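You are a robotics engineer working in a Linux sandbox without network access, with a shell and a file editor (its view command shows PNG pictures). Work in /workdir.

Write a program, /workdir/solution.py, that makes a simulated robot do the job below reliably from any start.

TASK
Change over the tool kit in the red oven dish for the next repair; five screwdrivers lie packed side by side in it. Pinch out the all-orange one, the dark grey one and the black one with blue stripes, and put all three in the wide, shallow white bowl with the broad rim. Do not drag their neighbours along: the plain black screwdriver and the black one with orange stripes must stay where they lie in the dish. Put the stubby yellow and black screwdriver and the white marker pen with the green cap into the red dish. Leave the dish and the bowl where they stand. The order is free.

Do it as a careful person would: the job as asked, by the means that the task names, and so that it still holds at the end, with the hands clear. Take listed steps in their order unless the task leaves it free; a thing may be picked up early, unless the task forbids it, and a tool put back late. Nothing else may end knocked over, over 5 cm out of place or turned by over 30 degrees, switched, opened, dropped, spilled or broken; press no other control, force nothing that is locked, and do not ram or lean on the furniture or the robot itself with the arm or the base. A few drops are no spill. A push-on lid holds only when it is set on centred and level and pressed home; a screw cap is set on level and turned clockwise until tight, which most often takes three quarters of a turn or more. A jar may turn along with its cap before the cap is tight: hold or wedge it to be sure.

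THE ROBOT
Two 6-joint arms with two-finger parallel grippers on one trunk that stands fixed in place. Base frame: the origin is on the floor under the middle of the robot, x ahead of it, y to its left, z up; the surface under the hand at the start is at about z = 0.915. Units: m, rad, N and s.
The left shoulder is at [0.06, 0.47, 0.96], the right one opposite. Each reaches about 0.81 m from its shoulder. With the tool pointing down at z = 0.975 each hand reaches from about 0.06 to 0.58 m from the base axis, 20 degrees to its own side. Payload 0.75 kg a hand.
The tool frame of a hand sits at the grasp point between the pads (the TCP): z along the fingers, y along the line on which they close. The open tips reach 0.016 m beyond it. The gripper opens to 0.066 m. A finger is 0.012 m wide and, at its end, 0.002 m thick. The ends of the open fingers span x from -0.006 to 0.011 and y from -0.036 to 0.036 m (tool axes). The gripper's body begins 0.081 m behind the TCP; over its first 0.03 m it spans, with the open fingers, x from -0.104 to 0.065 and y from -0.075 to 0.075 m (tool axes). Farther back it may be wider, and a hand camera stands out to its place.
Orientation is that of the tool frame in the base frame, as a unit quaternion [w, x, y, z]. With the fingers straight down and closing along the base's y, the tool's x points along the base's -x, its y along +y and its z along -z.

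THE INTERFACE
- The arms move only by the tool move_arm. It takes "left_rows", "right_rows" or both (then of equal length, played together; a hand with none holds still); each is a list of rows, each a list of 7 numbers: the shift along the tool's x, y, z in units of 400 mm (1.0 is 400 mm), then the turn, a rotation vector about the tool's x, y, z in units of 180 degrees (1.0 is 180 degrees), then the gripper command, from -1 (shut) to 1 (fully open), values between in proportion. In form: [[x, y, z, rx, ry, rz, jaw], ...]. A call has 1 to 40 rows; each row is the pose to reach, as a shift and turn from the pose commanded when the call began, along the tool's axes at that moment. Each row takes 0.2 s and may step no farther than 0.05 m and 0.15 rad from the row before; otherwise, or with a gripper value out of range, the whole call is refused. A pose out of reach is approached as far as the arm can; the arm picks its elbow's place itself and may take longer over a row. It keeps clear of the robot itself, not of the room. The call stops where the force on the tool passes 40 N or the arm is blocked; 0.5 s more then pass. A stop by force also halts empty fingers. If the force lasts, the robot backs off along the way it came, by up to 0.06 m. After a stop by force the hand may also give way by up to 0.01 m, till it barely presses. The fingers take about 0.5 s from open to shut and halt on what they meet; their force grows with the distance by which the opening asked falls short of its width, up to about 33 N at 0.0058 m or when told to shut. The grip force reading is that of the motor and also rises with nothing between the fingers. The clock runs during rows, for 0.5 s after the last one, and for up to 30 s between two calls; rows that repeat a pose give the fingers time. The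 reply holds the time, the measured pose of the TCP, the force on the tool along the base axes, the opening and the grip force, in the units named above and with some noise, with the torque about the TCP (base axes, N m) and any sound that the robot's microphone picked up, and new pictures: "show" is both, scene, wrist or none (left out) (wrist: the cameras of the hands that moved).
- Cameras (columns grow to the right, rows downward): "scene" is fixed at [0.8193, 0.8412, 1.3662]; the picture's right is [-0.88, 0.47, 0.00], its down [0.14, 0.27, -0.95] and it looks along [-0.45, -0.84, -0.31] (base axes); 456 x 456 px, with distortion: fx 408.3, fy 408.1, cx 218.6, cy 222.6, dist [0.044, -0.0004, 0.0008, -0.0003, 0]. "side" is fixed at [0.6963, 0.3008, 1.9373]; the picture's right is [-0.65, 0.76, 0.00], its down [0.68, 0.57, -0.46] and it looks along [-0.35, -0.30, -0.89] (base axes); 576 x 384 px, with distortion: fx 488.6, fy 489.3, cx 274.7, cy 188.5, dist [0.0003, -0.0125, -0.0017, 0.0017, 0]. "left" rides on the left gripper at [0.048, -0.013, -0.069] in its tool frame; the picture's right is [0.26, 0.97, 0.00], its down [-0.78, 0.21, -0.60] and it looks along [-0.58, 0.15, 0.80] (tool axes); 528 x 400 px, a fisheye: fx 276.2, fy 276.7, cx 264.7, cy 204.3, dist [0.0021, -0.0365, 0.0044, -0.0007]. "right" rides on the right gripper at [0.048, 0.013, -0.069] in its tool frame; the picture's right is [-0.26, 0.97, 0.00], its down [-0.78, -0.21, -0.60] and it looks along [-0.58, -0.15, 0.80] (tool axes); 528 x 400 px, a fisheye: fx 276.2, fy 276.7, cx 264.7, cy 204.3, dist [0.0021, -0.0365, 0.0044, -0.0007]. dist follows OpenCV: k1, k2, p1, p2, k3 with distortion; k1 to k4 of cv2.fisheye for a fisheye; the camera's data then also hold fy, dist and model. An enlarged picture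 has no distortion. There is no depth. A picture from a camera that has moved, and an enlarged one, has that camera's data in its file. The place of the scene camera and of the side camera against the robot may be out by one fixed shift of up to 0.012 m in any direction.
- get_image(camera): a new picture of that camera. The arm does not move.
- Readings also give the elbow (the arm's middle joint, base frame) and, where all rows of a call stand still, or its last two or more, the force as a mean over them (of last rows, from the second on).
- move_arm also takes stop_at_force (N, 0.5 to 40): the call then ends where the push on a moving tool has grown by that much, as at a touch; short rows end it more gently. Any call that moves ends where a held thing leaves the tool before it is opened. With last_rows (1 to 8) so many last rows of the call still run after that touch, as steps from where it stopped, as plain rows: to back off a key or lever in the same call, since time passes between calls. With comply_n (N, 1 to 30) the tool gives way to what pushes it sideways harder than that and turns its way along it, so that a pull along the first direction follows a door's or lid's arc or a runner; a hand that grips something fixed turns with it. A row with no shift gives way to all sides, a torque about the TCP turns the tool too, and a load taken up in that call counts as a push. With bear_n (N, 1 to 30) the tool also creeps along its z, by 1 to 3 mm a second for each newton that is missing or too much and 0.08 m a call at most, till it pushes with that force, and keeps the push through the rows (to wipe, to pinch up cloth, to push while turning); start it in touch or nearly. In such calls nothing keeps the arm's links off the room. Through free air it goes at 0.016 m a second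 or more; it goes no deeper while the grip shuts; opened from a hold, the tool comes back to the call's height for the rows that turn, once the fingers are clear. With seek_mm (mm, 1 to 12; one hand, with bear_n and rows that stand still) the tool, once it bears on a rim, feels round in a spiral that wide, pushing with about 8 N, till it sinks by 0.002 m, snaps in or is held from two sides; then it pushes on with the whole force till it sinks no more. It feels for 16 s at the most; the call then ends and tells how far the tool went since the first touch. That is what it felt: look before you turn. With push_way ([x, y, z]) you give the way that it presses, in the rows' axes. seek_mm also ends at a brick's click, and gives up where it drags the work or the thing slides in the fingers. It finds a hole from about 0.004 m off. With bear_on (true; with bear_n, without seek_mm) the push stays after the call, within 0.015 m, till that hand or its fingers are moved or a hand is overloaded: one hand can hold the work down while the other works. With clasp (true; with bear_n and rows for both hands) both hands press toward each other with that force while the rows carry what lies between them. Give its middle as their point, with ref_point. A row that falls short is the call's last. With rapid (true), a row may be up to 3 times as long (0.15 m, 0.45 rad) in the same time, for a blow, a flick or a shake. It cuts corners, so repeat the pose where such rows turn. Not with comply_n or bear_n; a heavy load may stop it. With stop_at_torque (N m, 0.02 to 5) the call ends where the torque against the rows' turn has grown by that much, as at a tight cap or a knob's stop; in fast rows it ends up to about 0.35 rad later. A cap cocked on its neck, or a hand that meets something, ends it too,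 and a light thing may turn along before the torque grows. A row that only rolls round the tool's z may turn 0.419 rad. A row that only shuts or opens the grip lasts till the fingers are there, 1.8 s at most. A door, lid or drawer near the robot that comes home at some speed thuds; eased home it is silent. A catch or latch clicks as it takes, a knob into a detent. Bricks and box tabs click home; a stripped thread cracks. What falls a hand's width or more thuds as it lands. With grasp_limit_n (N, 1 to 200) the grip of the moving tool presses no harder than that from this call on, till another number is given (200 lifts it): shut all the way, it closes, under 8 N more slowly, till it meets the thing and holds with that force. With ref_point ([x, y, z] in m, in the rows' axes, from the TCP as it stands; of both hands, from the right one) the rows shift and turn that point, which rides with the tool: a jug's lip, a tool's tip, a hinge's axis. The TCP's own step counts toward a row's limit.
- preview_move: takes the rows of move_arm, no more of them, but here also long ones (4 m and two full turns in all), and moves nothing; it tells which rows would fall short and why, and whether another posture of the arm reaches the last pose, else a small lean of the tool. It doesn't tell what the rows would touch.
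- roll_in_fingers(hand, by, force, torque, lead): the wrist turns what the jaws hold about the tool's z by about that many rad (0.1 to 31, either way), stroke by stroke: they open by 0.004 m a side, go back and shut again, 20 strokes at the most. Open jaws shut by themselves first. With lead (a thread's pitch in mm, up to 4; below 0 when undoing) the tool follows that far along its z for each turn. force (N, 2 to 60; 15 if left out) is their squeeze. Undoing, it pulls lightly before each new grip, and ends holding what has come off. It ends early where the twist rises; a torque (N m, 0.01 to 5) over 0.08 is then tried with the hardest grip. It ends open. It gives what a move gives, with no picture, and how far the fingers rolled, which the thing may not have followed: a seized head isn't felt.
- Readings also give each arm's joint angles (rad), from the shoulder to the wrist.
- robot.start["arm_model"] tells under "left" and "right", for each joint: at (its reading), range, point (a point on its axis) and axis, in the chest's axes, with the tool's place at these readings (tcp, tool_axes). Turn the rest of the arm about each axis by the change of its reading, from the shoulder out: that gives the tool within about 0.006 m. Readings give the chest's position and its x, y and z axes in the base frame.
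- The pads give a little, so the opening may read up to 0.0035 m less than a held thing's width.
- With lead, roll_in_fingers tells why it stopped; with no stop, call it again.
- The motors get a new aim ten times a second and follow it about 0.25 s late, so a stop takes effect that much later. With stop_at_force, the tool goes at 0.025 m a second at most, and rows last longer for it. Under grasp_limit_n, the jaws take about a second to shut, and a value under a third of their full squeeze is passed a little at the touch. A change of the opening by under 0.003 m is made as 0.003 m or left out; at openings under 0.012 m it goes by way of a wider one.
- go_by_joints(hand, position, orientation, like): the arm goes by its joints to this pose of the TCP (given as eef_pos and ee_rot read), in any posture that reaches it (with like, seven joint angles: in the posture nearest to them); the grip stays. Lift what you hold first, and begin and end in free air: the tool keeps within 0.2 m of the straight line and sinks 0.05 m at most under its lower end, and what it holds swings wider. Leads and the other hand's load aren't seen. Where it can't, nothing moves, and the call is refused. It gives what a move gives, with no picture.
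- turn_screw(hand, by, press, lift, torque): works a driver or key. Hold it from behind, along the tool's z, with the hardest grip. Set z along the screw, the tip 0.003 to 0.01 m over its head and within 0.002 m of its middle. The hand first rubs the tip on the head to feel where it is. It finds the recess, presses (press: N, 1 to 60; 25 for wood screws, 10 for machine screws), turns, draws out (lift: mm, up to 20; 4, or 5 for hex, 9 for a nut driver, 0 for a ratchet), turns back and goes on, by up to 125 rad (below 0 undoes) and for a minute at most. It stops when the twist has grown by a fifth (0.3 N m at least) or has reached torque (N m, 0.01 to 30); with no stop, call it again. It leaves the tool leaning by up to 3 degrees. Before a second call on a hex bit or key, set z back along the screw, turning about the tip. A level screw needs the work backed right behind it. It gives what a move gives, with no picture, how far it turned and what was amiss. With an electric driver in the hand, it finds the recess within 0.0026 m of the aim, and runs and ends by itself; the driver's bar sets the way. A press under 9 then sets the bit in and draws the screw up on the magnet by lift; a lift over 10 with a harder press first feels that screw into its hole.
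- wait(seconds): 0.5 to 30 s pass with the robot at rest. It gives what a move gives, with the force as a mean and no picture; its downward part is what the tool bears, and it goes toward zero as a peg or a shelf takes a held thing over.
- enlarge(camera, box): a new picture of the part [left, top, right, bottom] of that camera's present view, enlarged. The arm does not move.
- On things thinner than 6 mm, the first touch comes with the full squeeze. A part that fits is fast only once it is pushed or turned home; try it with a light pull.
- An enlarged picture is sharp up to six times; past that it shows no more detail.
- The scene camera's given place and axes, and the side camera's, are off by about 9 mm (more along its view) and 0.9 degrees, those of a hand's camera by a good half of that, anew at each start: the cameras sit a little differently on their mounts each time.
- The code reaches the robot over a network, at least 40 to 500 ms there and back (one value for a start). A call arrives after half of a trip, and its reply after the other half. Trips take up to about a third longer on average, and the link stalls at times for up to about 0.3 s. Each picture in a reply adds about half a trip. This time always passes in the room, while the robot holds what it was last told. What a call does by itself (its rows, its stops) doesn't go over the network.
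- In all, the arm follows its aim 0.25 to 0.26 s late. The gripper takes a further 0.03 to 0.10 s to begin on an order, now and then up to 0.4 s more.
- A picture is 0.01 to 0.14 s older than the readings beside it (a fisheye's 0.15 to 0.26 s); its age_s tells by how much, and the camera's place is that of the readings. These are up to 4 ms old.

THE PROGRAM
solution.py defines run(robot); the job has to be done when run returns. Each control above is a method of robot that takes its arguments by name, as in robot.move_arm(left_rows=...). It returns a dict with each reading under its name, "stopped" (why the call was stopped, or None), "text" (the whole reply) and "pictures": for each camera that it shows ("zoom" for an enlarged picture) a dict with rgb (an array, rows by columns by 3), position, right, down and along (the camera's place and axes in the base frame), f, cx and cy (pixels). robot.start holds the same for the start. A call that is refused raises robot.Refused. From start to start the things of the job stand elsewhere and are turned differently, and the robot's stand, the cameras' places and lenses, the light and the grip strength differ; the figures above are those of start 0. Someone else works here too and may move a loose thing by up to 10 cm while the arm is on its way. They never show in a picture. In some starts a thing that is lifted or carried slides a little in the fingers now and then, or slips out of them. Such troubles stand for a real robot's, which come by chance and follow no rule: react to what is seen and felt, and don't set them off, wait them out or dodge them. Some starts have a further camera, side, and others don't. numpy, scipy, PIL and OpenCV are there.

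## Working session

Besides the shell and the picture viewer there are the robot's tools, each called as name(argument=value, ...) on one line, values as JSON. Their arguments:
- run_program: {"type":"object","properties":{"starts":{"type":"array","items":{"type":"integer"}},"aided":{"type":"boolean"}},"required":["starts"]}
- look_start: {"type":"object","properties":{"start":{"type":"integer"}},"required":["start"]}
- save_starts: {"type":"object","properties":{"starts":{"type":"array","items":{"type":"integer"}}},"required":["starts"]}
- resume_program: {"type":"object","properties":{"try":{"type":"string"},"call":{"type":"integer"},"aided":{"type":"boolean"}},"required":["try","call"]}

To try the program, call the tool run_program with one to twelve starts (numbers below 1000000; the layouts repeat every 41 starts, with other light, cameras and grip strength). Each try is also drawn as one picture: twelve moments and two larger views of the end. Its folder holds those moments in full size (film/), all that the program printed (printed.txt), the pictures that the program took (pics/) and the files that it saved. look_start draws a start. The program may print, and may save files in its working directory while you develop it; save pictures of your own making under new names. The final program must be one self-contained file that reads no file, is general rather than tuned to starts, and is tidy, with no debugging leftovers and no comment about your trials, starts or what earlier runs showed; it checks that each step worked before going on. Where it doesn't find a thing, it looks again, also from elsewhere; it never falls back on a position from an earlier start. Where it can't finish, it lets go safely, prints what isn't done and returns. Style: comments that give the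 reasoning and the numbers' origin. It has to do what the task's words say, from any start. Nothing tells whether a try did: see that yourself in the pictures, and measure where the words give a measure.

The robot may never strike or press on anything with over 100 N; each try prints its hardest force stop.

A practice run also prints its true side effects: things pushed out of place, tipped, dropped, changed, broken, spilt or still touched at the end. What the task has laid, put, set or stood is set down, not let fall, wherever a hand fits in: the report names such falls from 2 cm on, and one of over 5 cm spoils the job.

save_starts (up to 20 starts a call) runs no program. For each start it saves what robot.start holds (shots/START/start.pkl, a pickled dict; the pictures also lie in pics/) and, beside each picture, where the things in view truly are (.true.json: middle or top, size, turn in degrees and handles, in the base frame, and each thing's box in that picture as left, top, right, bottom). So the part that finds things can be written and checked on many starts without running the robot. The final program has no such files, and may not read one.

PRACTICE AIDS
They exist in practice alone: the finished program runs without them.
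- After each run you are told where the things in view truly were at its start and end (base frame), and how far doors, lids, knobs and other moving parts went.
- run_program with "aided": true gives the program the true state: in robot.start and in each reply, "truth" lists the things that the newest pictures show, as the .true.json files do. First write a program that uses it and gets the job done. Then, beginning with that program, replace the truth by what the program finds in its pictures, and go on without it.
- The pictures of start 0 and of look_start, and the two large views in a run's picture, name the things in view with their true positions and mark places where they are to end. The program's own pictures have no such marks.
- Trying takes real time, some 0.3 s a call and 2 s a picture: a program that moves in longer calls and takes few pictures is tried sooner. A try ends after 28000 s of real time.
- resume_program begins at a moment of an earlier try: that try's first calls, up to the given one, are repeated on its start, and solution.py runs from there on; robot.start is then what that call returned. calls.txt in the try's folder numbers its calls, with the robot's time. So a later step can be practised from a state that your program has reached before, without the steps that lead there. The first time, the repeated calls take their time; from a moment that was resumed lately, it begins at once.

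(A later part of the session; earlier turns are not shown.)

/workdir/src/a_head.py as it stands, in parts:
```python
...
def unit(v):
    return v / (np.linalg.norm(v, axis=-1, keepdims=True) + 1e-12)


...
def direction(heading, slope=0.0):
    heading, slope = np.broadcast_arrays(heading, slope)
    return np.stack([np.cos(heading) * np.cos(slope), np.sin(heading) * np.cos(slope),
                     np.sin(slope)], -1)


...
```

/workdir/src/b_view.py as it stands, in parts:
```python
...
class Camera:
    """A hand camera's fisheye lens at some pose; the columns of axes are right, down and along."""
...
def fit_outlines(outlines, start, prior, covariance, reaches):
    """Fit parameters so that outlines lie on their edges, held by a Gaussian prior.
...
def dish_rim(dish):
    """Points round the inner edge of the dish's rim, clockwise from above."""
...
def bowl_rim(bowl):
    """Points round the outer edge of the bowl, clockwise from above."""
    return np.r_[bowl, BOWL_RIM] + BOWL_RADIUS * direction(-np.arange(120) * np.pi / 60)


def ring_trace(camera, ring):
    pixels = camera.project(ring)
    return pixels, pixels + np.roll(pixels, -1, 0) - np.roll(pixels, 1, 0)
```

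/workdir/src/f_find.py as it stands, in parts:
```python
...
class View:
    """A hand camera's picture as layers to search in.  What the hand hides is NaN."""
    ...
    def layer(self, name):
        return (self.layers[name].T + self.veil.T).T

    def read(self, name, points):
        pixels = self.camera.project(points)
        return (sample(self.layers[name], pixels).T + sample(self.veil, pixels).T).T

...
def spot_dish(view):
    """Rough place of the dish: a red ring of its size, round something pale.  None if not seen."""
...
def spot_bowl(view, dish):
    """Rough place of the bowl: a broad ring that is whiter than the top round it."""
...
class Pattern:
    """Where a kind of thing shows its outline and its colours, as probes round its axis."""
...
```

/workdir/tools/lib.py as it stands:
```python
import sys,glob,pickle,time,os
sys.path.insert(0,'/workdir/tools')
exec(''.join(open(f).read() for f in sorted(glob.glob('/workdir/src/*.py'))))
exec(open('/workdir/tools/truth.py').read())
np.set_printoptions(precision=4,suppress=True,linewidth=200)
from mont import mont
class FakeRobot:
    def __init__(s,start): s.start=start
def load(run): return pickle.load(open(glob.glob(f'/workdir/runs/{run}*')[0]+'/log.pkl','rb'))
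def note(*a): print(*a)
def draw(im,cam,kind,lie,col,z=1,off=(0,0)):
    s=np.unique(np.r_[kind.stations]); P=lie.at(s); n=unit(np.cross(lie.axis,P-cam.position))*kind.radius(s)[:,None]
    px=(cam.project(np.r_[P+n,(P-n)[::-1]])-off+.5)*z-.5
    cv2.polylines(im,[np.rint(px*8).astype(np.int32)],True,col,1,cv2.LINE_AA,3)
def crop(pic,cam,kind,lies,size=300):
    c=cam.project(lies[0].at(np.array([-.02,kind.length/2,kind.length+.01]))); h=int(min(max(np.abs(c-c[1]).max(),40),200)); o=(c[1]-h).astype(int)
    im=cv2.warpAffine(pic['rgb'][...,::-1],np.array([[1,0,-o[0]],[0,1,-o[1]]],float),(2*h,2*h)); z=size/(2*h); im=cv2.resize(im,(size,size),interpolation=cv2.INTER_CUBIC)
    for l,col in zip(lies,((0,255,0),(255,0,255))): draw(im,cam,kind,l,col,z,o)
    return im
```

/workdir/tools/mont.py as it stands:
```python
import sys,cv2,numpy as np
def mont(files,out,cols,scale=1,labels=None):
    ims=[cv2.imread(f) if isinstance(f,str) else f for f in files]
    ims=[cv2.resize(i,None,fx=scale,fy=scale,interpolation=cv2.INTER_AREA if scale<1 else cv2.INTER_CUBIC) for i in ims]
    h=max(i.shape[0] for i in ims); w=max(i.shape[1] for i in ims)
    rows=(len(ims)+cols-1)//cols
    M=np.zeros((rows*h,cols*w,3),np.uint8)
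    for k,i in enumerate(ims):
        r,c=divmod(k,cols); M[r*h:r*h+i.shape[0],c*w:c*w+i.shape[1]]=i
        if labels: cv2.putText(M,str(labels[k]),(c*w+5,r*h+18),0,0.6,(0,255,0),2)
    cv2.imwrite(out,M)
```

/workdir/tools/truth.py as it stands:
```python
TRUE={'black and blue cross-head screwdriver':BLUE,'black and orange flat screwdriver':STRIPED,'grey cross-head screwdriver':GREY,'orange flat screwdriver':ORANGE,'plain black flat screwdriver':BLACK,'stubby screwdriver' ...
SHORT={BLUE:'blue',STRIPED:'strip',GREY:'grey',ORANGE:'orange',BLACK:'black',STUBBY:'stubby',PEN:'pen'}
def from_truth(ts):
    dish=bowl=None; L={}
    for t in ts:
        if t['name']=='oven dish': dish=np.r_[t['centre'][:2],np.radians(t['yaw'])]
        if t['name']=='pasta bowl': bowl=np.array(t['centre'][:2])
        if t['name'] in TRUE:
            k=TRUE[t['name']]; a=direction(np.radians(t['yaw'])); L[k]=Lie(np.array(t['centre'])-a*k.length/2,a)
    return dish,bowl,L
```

View /workdir/view/a.png

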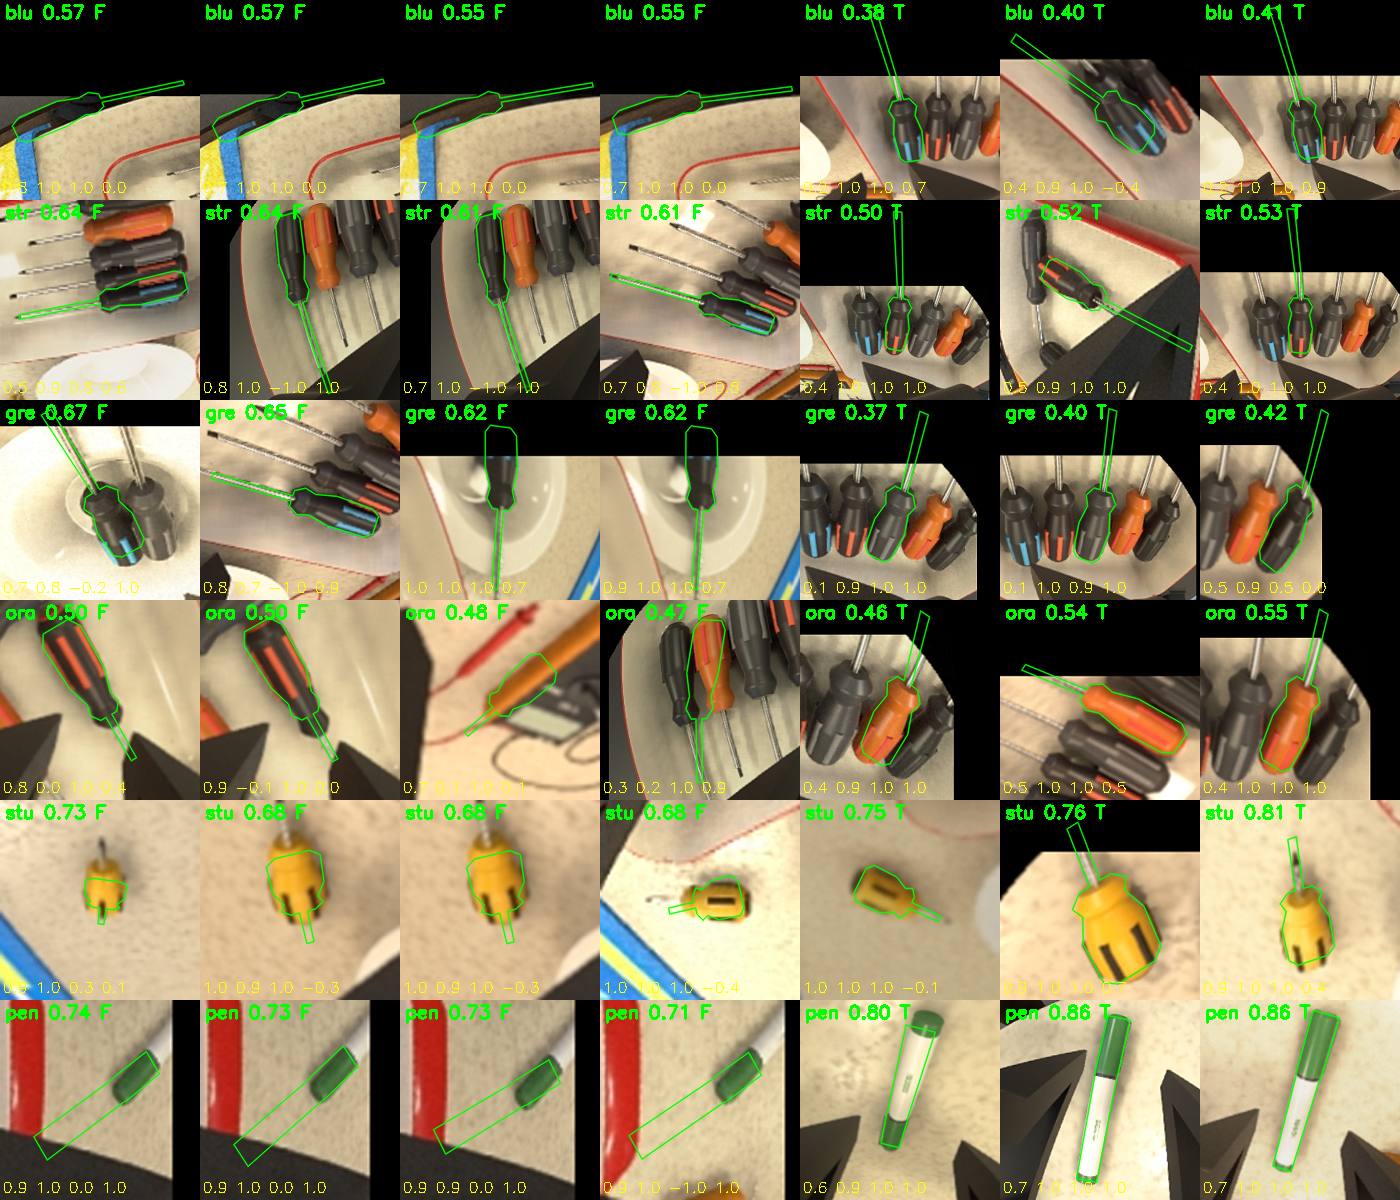

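```bash
cd /workdir && cat > /tmp/a.py <<'E'
exec(open('/workdir/tools/lib.py').read())
D=pickle.load(open('/tmp/data.pkl','rb'))
rng=np.random.default_rng(0)
res={}; sd=[]; sb=[]; br=[]
PT={k:Pattern(k) for k in SHORT}
for j,d in enumerate(D):
    if d['sd'][:3].max()>.02 or not(j%3==0 or d['run'][:3]=='012'): continue
    v=View(Camera(d['pic'],*d['tool']),d['opening']); v.camera=cam=Camera(d['pic'],*d['cam'])
    rgb=d['pic']['rgb'].astype(np.float32); light=np.nanmedian(rgb.max(2)/np.maximum(v.layer('value'),1e-3))
    lay={'blue8':(rgb[...,2],8),'blur8':(cv2.GaussianBlur(rgb[...,2],(0,0),1.0),8),'blur12':(cv2.GaussianBlur(rgb[...,2],(0,0),1.0),12),'mix':(cv2.GaussianBlur(rgb[...,2]-.6*rgb[...,0],(0,0),1.0),5),'mix7':(cv2.GaussianBlur(rgb[...,2]-.6*rgb[...,0],(0,0),1.0),7)}
    for name,(im,c) in list(lay.items())+[('dish',(v.layers['unred'],15))]:
        for false in(0,1):
            sh=direction(rng.uniform(0,7))[:2]*.04*false
            ring=(lambda x:dish_rim(d['dish']+np.r_[sh+x,0])) if name=='dish' else (lambda x:bowl_rim(d['bowl']+sh+x))
            R=ring(np.zeros(2)); vis=np.isfinite(v.read('value',R)).sum()
            if vis<50 or unit(cam.position-R.mean(0))[2]<.35 or d['grip']>10: continue
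            x,_,h=fit_outlines([(lambda x:ring_trace(cam,ring(x)),im+v.veil,c)],np.zeros(2),np.zeros(2),np.eye(2)*.005**2,(14,9,5,3,3))
            res.setdefault((name,false),[]).append(h[0]/vis)
    if d['grip']<10:
        vis=np.isfinite(v.read('value',dish_rim(d['dish']))).mean(); s=spot_dish(v); sd.append((vis,-1 if s is None else np.linalg.norm(s[:2]-d['dish'][:2])+.1*abs(s[2]-d['dish'][2])))
        vis=np.isfinite(v.read('value',bowl_rim(d['bowl']))).mean(); s=spot_bowl(v,d['dish']); sb.append((vis,-1 if s is None else np.linalg.norm(s-d['bowl'])))
for k,r in res.items(): print(k,len(r),np.percentile(r,[1,5,20,50,80,95,99]).round(2))
for n,s in(('dish',sd),('bowl',sb)):
    s=np.array(s)
    for lo,hi in((0,.2),(.2,.5),(.5,.7),(.7,.85),(.85,1.01)):
        m=(s[:,0]>=lo)&(s[:,0]<hi); e=s[m,1]; print(n,lo,m.sum(),'none',(e<0).sum(),'good',((e>=0)&(e<.02)).sum(),'bad',(e>=.02).sum(), np.round(e[e>=.02][:8],2))
E
time python -W ignore /tmp/a.py
```

```text
('blue8', 0) 132 [0.44 0.52 0.73 0.98 1.   1.02 1.03]
('blue8', 1) 127 [0.02 0.04 0.06 0.1  0.14 0.17 0.25]
('blur8', 0) 132 [0.44 0.52 0.74 0.98 1.   1.02 1.04]
('blur8', 1) 134 [0.01 0.02 0.04 0.06 0.11 0.16 0.18]
('blur12', 0) 132 [0.44 0.52 0.74 0.98 1.   1.02 1.04]
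('blur12', 1) 129 [0.01 0.02 0.03 0.06 0.09 0.15 0.21]
('mix', 0) 132 [0.45 0.53 0.73 0.98 1.   1.02 1.03]
('mix', 1) 131 [0.01 0.03 0.04 0.06 0.1  0.17 0.2 ]
('mix7', 0) 132 [0.46 0.53 0.73 0.98 1.   1.02 1.03]
('mix7', 1) 128 [0.01 0.03 0.04 0.06 0.11 0.16 0.2 ]
('dish', 0) 120 [0.58 0.66 0.81 0.9  0.96 1.   1.  ]
('dish', 1) 119 [0.   0.   0.   0.03 0.39 0.56 0.71]
dish 0 64 none 58 good 0 bad 6 [0.41 0.71 0.35 0.24 0.72 0.69]
dish 0.2 41 none 31 good 8 bad 2 [0.41 0.41]
dish 0.5 33 none 1 good 31 bad 1 [0.55]
dish 0.7 61 none 0 good 61 bad 0 []
dish 0.85 1 none 0 good 1 bad 0 []
bowl 0 36 none 36 good 0 bad 0 []
bowl 0.2 38 none 25 good 13 bad 0 []
bowl 0.5 49 none 4 good 45 bad 0 []
bowl 0.7 44 none 1 good 42 bad 1 [0.2]
bowl 0.85 33 none 1 good 32 bad 0 []
real	0m48.506s
user	0m48.129s
sys	0m0.974s
```

```bash
cd /workdir && ls src tools && cat src/a_head.py src/b_view.py
```

```text
src:
a_head.py
b_view.py
d_arm.py
e_plan.py
f_find.py

tools:
base.py
build.sh
cam.py
devlog.py
e1.py
e2.py
e3.py
ev1.py
ev1v.py
ev2.py
ev2v.py
fing.py
kin.py
lib.py
mkdata.py
mont.py
plan_test.py
rim.py
s2.py
show.py
summ.py
t1.py
t2.py
t3.py
truth.py
"""Change over the tool kit in the red oven dish."""
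from copy import copy
from dataclasses import dataclass

import cv2
import numpy as np
from scipy.interpolate import interp1d
from scipy.spatial import ConvexHull
from scipy.spatial.transform import Rotation, Slerp

# ----------------------------------------------------------------------------------------------
# The things.  All sizes (m) are the things' own, measured on enlarged pictures of them.
# ----------------------------------------------------------------------------------------------

TOP = 0.915                         # the work top, as the robot's description gives it
DISH_HALF = np.array([0.1463, 0.1063])      # inner edge of the red rim: half length, half width
DISH_CORNER = 0.032                 # corner radius of that edge
DISH_RIM = TOP + 0.060
DISH_FLOOR = TOP + 0.006
BOWL_RADIUS = 0.114
BOWL_RIM = TOP + 0.045
BOWL_PROFILE = ([0.049, 0.082, BOWL_RADIUS], [TOP + 0.008, TOP + 0.0405, BOWL_RIM])  # radius, z


@dataclass(frozen=True)
class Kind:
    """A round, long thing.  Stations run along its axis from the butt (0) to the tip."""
    name: str
    paint: str          # colour of the handle, or of the pen's cap
    mark: str           # colour of the ribs, or of the pen's plug
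    stations: tuple
    radii: tuple
    balance: float      # station of the centre of mass
    grips: tuple        # (station, cost) of the places where it can be pinched

    @property
    def length(self):
        return self.stations[-1]

    def radius(self, station):
        return np.interp(station, self.stations, self.radii)


# The handles lie 4 to 6 mm apart, but the shafts 30 mm: just ahead of the collar the fingers touch
# no neighbour.  Places on the handle are second best.  All are given as shares of its length.
LONG_GRIPS = ((1.16, 0), (0.76, 4), (0.48, 5), (0.22, 5))


def screwdriver(name, paint, mark, length, handle, radius, grips=LONG_GRIPS):
    # All handles have one outline: butt, ribbed grip, waist and collar; then comes the shaft.
    along = handle * np.array([0, 0.10, 0.55, 0.78, 0.90, 1.0])
    across = radius * np.array([0.65, 1, 1, 0.68, 0.85, 0.5])
    return Kind(name, paint, mark, (*along, handle + 1e-4, length), (*across, 0.0026, 0.0026),
                0.35 * handle + 0.16 * length, tuple((handle * at, cost) for at, cost in grips))


ORANGE = screwdriver("all-orange screwdriver", "orange", "orange", 0.140, 0.085, 0.014)
GREY = screwdriver("dark grey screwdriver", "dark", None, 0.170, 0.095, 0.015)
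BLUE = screwdriver("black screwdriver with blue stripes", "dark", "blue", 0.200, 0.100, 0.016)
BLACK = screwdriver("plain black screwdriver", "dark", None, 0.170, 0.095, 0.015)
STRIPED = screwdriver("black screwdriver with orange stripes", "dark", "orange", 0.195, 0.100, 0.014)
STUBBY = screwdriver("stubby screwdriver", "yellow", "dim", 0.090, 0.055, 0.016,
                     ((0.38, 0), (1.28, 4)))
PEN = Kind("marker pen", "green", "green", (0, 0.0865, 0.0885, 0.135),
           (0.0085, 0.0085, 0.009, 0.009), 0.070, ((0.068, 0), (0.048, 2), (0.028, 5)))

TO_BOWL = (BLUE, GREY, ORANGE)      # the longest first, while the bowl is still empty
TO_DISH = (STUBBY, PEN)
TO_STAY = (BLACK, STRIPED)


@dataclass
class Lie:
    """How a thing lies: the middle of its butt end, and the unit vector from there to its tip."""
    butt: np.ndarray
    axis: np.ndarray

    def at(self, station):
        return self.butt + np.multiply.outer(station, self.axis)


# ----------------------------------------------------------------------------------------------
# Geometry
# ----------------------------------------------------------------------------------------------

UP = np.array([0.0, 0.0, 1.0])
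DOWNWARD = np.diag([-1.0, 1.0, -1.0])       # the tool's axes with the fingers straight down


def unit(v):
    return v / (np.linalg.norm(v, axis=-1, keepdims=True) + 1e-12)


def wrap(angle):
    return (angle + np.pi) % (2 * np.pi) - np.pi


def turn(rotvec):
    return Rotation.from_rotvec(rotvec).as_matrix()


def rotvec(matrix):
    return Rotation.from_matrix(matrix).as_rotvec()


def euler(order, *angles):
    return Rotation.from_euler(order, np.stack(np.broadcast_arrays(*angles), -1)).as_matrix()


def direction(heading, slope=0.0):
    heading, slope = np.broadcast_arrays(heading, slope)
    return np.stack([np.cos(heading) * np.cos(slope), np.sin(heading) * np.cos(slope),
                     np.sin(slope)], -1)


def heading_of(v):
    return np.arctan2(v[..., 1], v[..., 0])


def grid(*axes):
    """Every combination of the values, as one flat array for each axis."""
    return [a.ravel() for a in np.meshgrid(*axes, indexing="ij")]


def in_dish_axes(dish, xy):
    """Points along and across the dish, which stands at dish = (x, y, heading)."""
    c, s = np.cos(dish[2]), np.sin(dish[2])
    return (xy[..., :2] - dish[:2]) @ np.array([[c, -s], [s, c]])


def outside_rim(dish, xy):
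    """Distance of points from the inner edge of the dish's rim; below 0 inside."""
    q = np.abs(in_dish_axes(dish, xy)) - DISH_HALF + DISH_CORNER
    return np.linalg.norm(np.maximum(q, 0), axis=-1) + np.minimum(q.max(-1), 0) - DISH_CORNER


# ----------------------------------------------------------------------------------------------
# Pictures
# ----------------------------------------------------------------------------------------------

class Camera:
    """A hand camera's fisheye lens at some pose; the columns of axes are right, down and along."""

    def __init__(self, picture, position, axes):
        self.picture, self.position, self.axes = picture, position, axes
        self.focal = np.array([picture["f"], picture["fy"]])
        self.centre = np.array([picture["cx"], picture["cy"]])

    def moved(self, rotation, shift, pivot):
        return Camera(self.picture, pivot + shift + rotation @ (self.position - pivot),
                      rotation @ self.axes)

    def project(self, points):
        q = (points - self.position) @ self.axes
        off_axis = np.hypot(q[..., 0], q[..., 1]) + 1e-9
        angle = np.arctan2(off_axis, q[..., 2])
        bent = angle * np.polyval([*self.picture["dist"][3::-1], 1], np.minimum(angle, 1.3) ** 2)
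        return q[..., :2] * (bent / off_axis)[..., None] * self.focal + self.centre


def sample(image, pixels):
    """The image at these pixels (..., n, 2); NaN outside it."""
    flat = pixels.reshape(-1, pixels.shape[-2], 2).astype(np.float32)
    values = cv2.remap(image, flat[..., 0], flat[..., 1], cv2.INTER_LINEAR, borderValue=[np.nan] * 4)
    return values.reshape(pixels.shape[:-1] + image.shape[2:])


def find_edges(image, pixels, normals, reach, contrast):
    """Search along each normal for where the image falls.  Returns the places and which are real."""
    steps = np.arange(-reach - 1, reach + 1.01, 0.5)
    profile = sample(image, pixels[:, None] + steps[:, None] * normals[:, None])
    fall = np.nan_to_num(profile[:, :-4] - profile[:, 4:]) / contrast
    steps = steps[2:-2]
    inner = fall[:, 1:-1]
    peak = (inner >= fall[:, :-2]) & (inner > fall[:, 2:]) & (inner > 1)
    # Of several edges the stronger one wins, and of two good ones the nearer.
    worth = np.log(np.maximum(inner, 1)) - 0.8 * np.abs(steps[1:-1]) / reach
    best = np.where(peak, worth, -9).argmax(1) + 1
    a, b, c = (fall[np.arange(len(best)), best + k] for k in (-1, 0, 1))
    offset = steps[best] + 0.25 * (a - c) / np.minimum(a - 2 * b + c, -1e-6)
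    return pixels + np.clip(offset, -reach, reach)[:, None] * normals, peak.any(1)


def fit_outlines(outlines, start, prior, covariance, reaches):
    """Fit parameters so that outlines lie on their edges, held by a Gaussian prior.

    Each outline is (trace, image, contrast).  trace(x) gives two arrays of pixels: the outline's
    points, and for each a point a little farther along it, with the inside on the right.
    Returns the parameters, their covariance and how many points of each outline lie on an edge.
    """
    x, held = start.copy(), np.linalg.inv(covariance)
    for reach in reaches:
        found = []
        for trace, image, contrast in outlines:
            pixels, ahead = trace(x)
            normals = unit(ahead - pixels) @ np.array([[0.0, -1.0], [1.0, 0.0]])
            found.append((*find_edges(image, pixels, normals, reach, contrast), normals))
        edges, real, normals = (np.concatenate(part) for part in zip(*found))

        def misses(x):
            return ((np.concatenate([o[0](x)[0] for o in outlines]) - edges) * normals).sum(1)

        miss = misses(x)
        slopes = np.stack([misses(x + 1e-5 * e) - miss for e in np.eye(len(x))], 1) / 1e-5
        for _ in range(4):
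            # Neighbouring points err together, so each counts as if it were 1.5 px unsure.
            weight = real / (1 + (3 * miss / reach) ** 2) ** 2 / max(1.5, reach / 2) ** 2
            information = held + slopes.T @ (weight[:, None] * slopes)
            step = np.linalg.solve(information, held @ (prior - x) - slopes.T @ (weight * miss))
            x, miss = x + step, miss + slopes @ step
    on_edge = np.split(real & (np.abs(miss) < 1.2), np.cumsum([len(f[1]) for f in found])[:-1])
    return x, np.linalg.inv(information), [int(hits.sum()) for hits in on_edge]


# One finger's hull in the tool's axes, y counted outward from the opening: four corners of the
# tip, four at the knuckle.  Fitted to the outlines of the fingers in the hand cameras' pictures.
FINGER = np.array([[0.0086, 0, 0.016], [0.0086, 0.0018, 0.016],
                   [-0.0013, 0, 0.016], [-0.0013, 0.0018, 0.016],
                   [0.019, 0.0049, -0.035], [0.019, 0.0229, -0.035],
                   [-0.019, 0.0049, -0.035], [-0.012, 0.0229, -0.035]])

# Corners of the hand (tool axes), measured on enlarged pictures of it: the rail and its back
# plate, the camera on the near side and the bracket on the far side.
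HAND = np.array(
    [(x, y, z) for x, z in ((-0.015, -0.069), (0.022, -0.069), (-0.024, -0.09), (0.034, -0.09))
     for y in np.linspace(-0.075, 0.075, 11)]
    + [(x, y, z) for x, z in ((0.046, -0.076), (0.058, -0.067), (0.067, -0.079),
                              (-0.058, -0.11), (-0.098, -0.093), (-0.107, -0.116))
       for y in np.linspace(-0.024, 0.024, 5)])
KNUCKLE = np.array([(x, y, -0.044) for x in (-0.022, -0.005, 0.013, 0.03) for y in (0.005, 0.028)])


def fingers(points, opening):
    """Points of one finger, placed on both; for several openings, one set for each."""
    one = points + np.multiply.outer(opening, [[0, 0.5, 0]])
    return np.concatenate([one, one * [1, -1, 1]], -2)


def finger_outline(camera, opening):
    """Points on the fingers' straight edges as this camera (in the tool's axes) sees them."""
    points, ahead = [], []
    for corners in np.split(fingers(FINGER, opening), 2):
        q = (corners - camera.position) @ camera.axes
        hull = cv2.convexHull((1000 * q[:, :2] / q[:, 2:]).astype(np.float32), returnPoints=False)
        for a, b in zip(hull[:, 0], np.roll(hull[:, 0], -1)):
            if min(a, b) < 4:
                count = int(np.linalg.norm(corners[b] - corners[a]) / 0.0012) + 1
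                share = (np.arange(count)[:, None] + 0.5) / count
                points.append(corners[a] + share * (corners[b] - corners[a]))
                ahead.append(points[-1] + 0.001 * unit(corners[b] - corners[a]))
    return np.concatenate(points), np.concatenate(ahead)


def dish_rim(dish):
    """Points round the inner edge of the dish's rim, clockwise from above."""
    straight = DISH_HALF - DISH_CORNER
    arc = np.linspace(0, np.pi / 2, 11)
    quarter = np.concatenate([
        np.c_[np.full(14, DISH_HALF[0]), np.linspace(0.003, straight[1], 14, endpoint=False)],
        straight + DISH_CORNER * direction(arc)[:, :2],
        np.c_[np.linspace(0.003, straight[0], 22, endpoint=False)[::-1], np.full(22, DISH_HALF[1])]])
    half = np.concatenate([quarter, (quarter * [-1, 1])[::-1]])
    ring = np.concatenate([half, -half])[::-1]
    c, s = np.cos(dish[2]), np.sin(dish[2])
    return np.c_[dish[:2] + ring @ np.array([[c, s], [-s, c]]), np.full(len(ring), DISH_RIM)]


def bowl_rim(bowl):
    """Points round the outer edge of the bowl, clockwise from above."""
    return np.r_[bowl, BOWL_RIM] + BOWL_RADIUS * direction(-np.arange(120) * np.pi / 60)


def ring_trace(camera, ring):
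    pixels = camera.project(ring)
    return pixels, pixels + np.roll(pixels, -1, 0) - np.roll(pixels, 1, 0)
```

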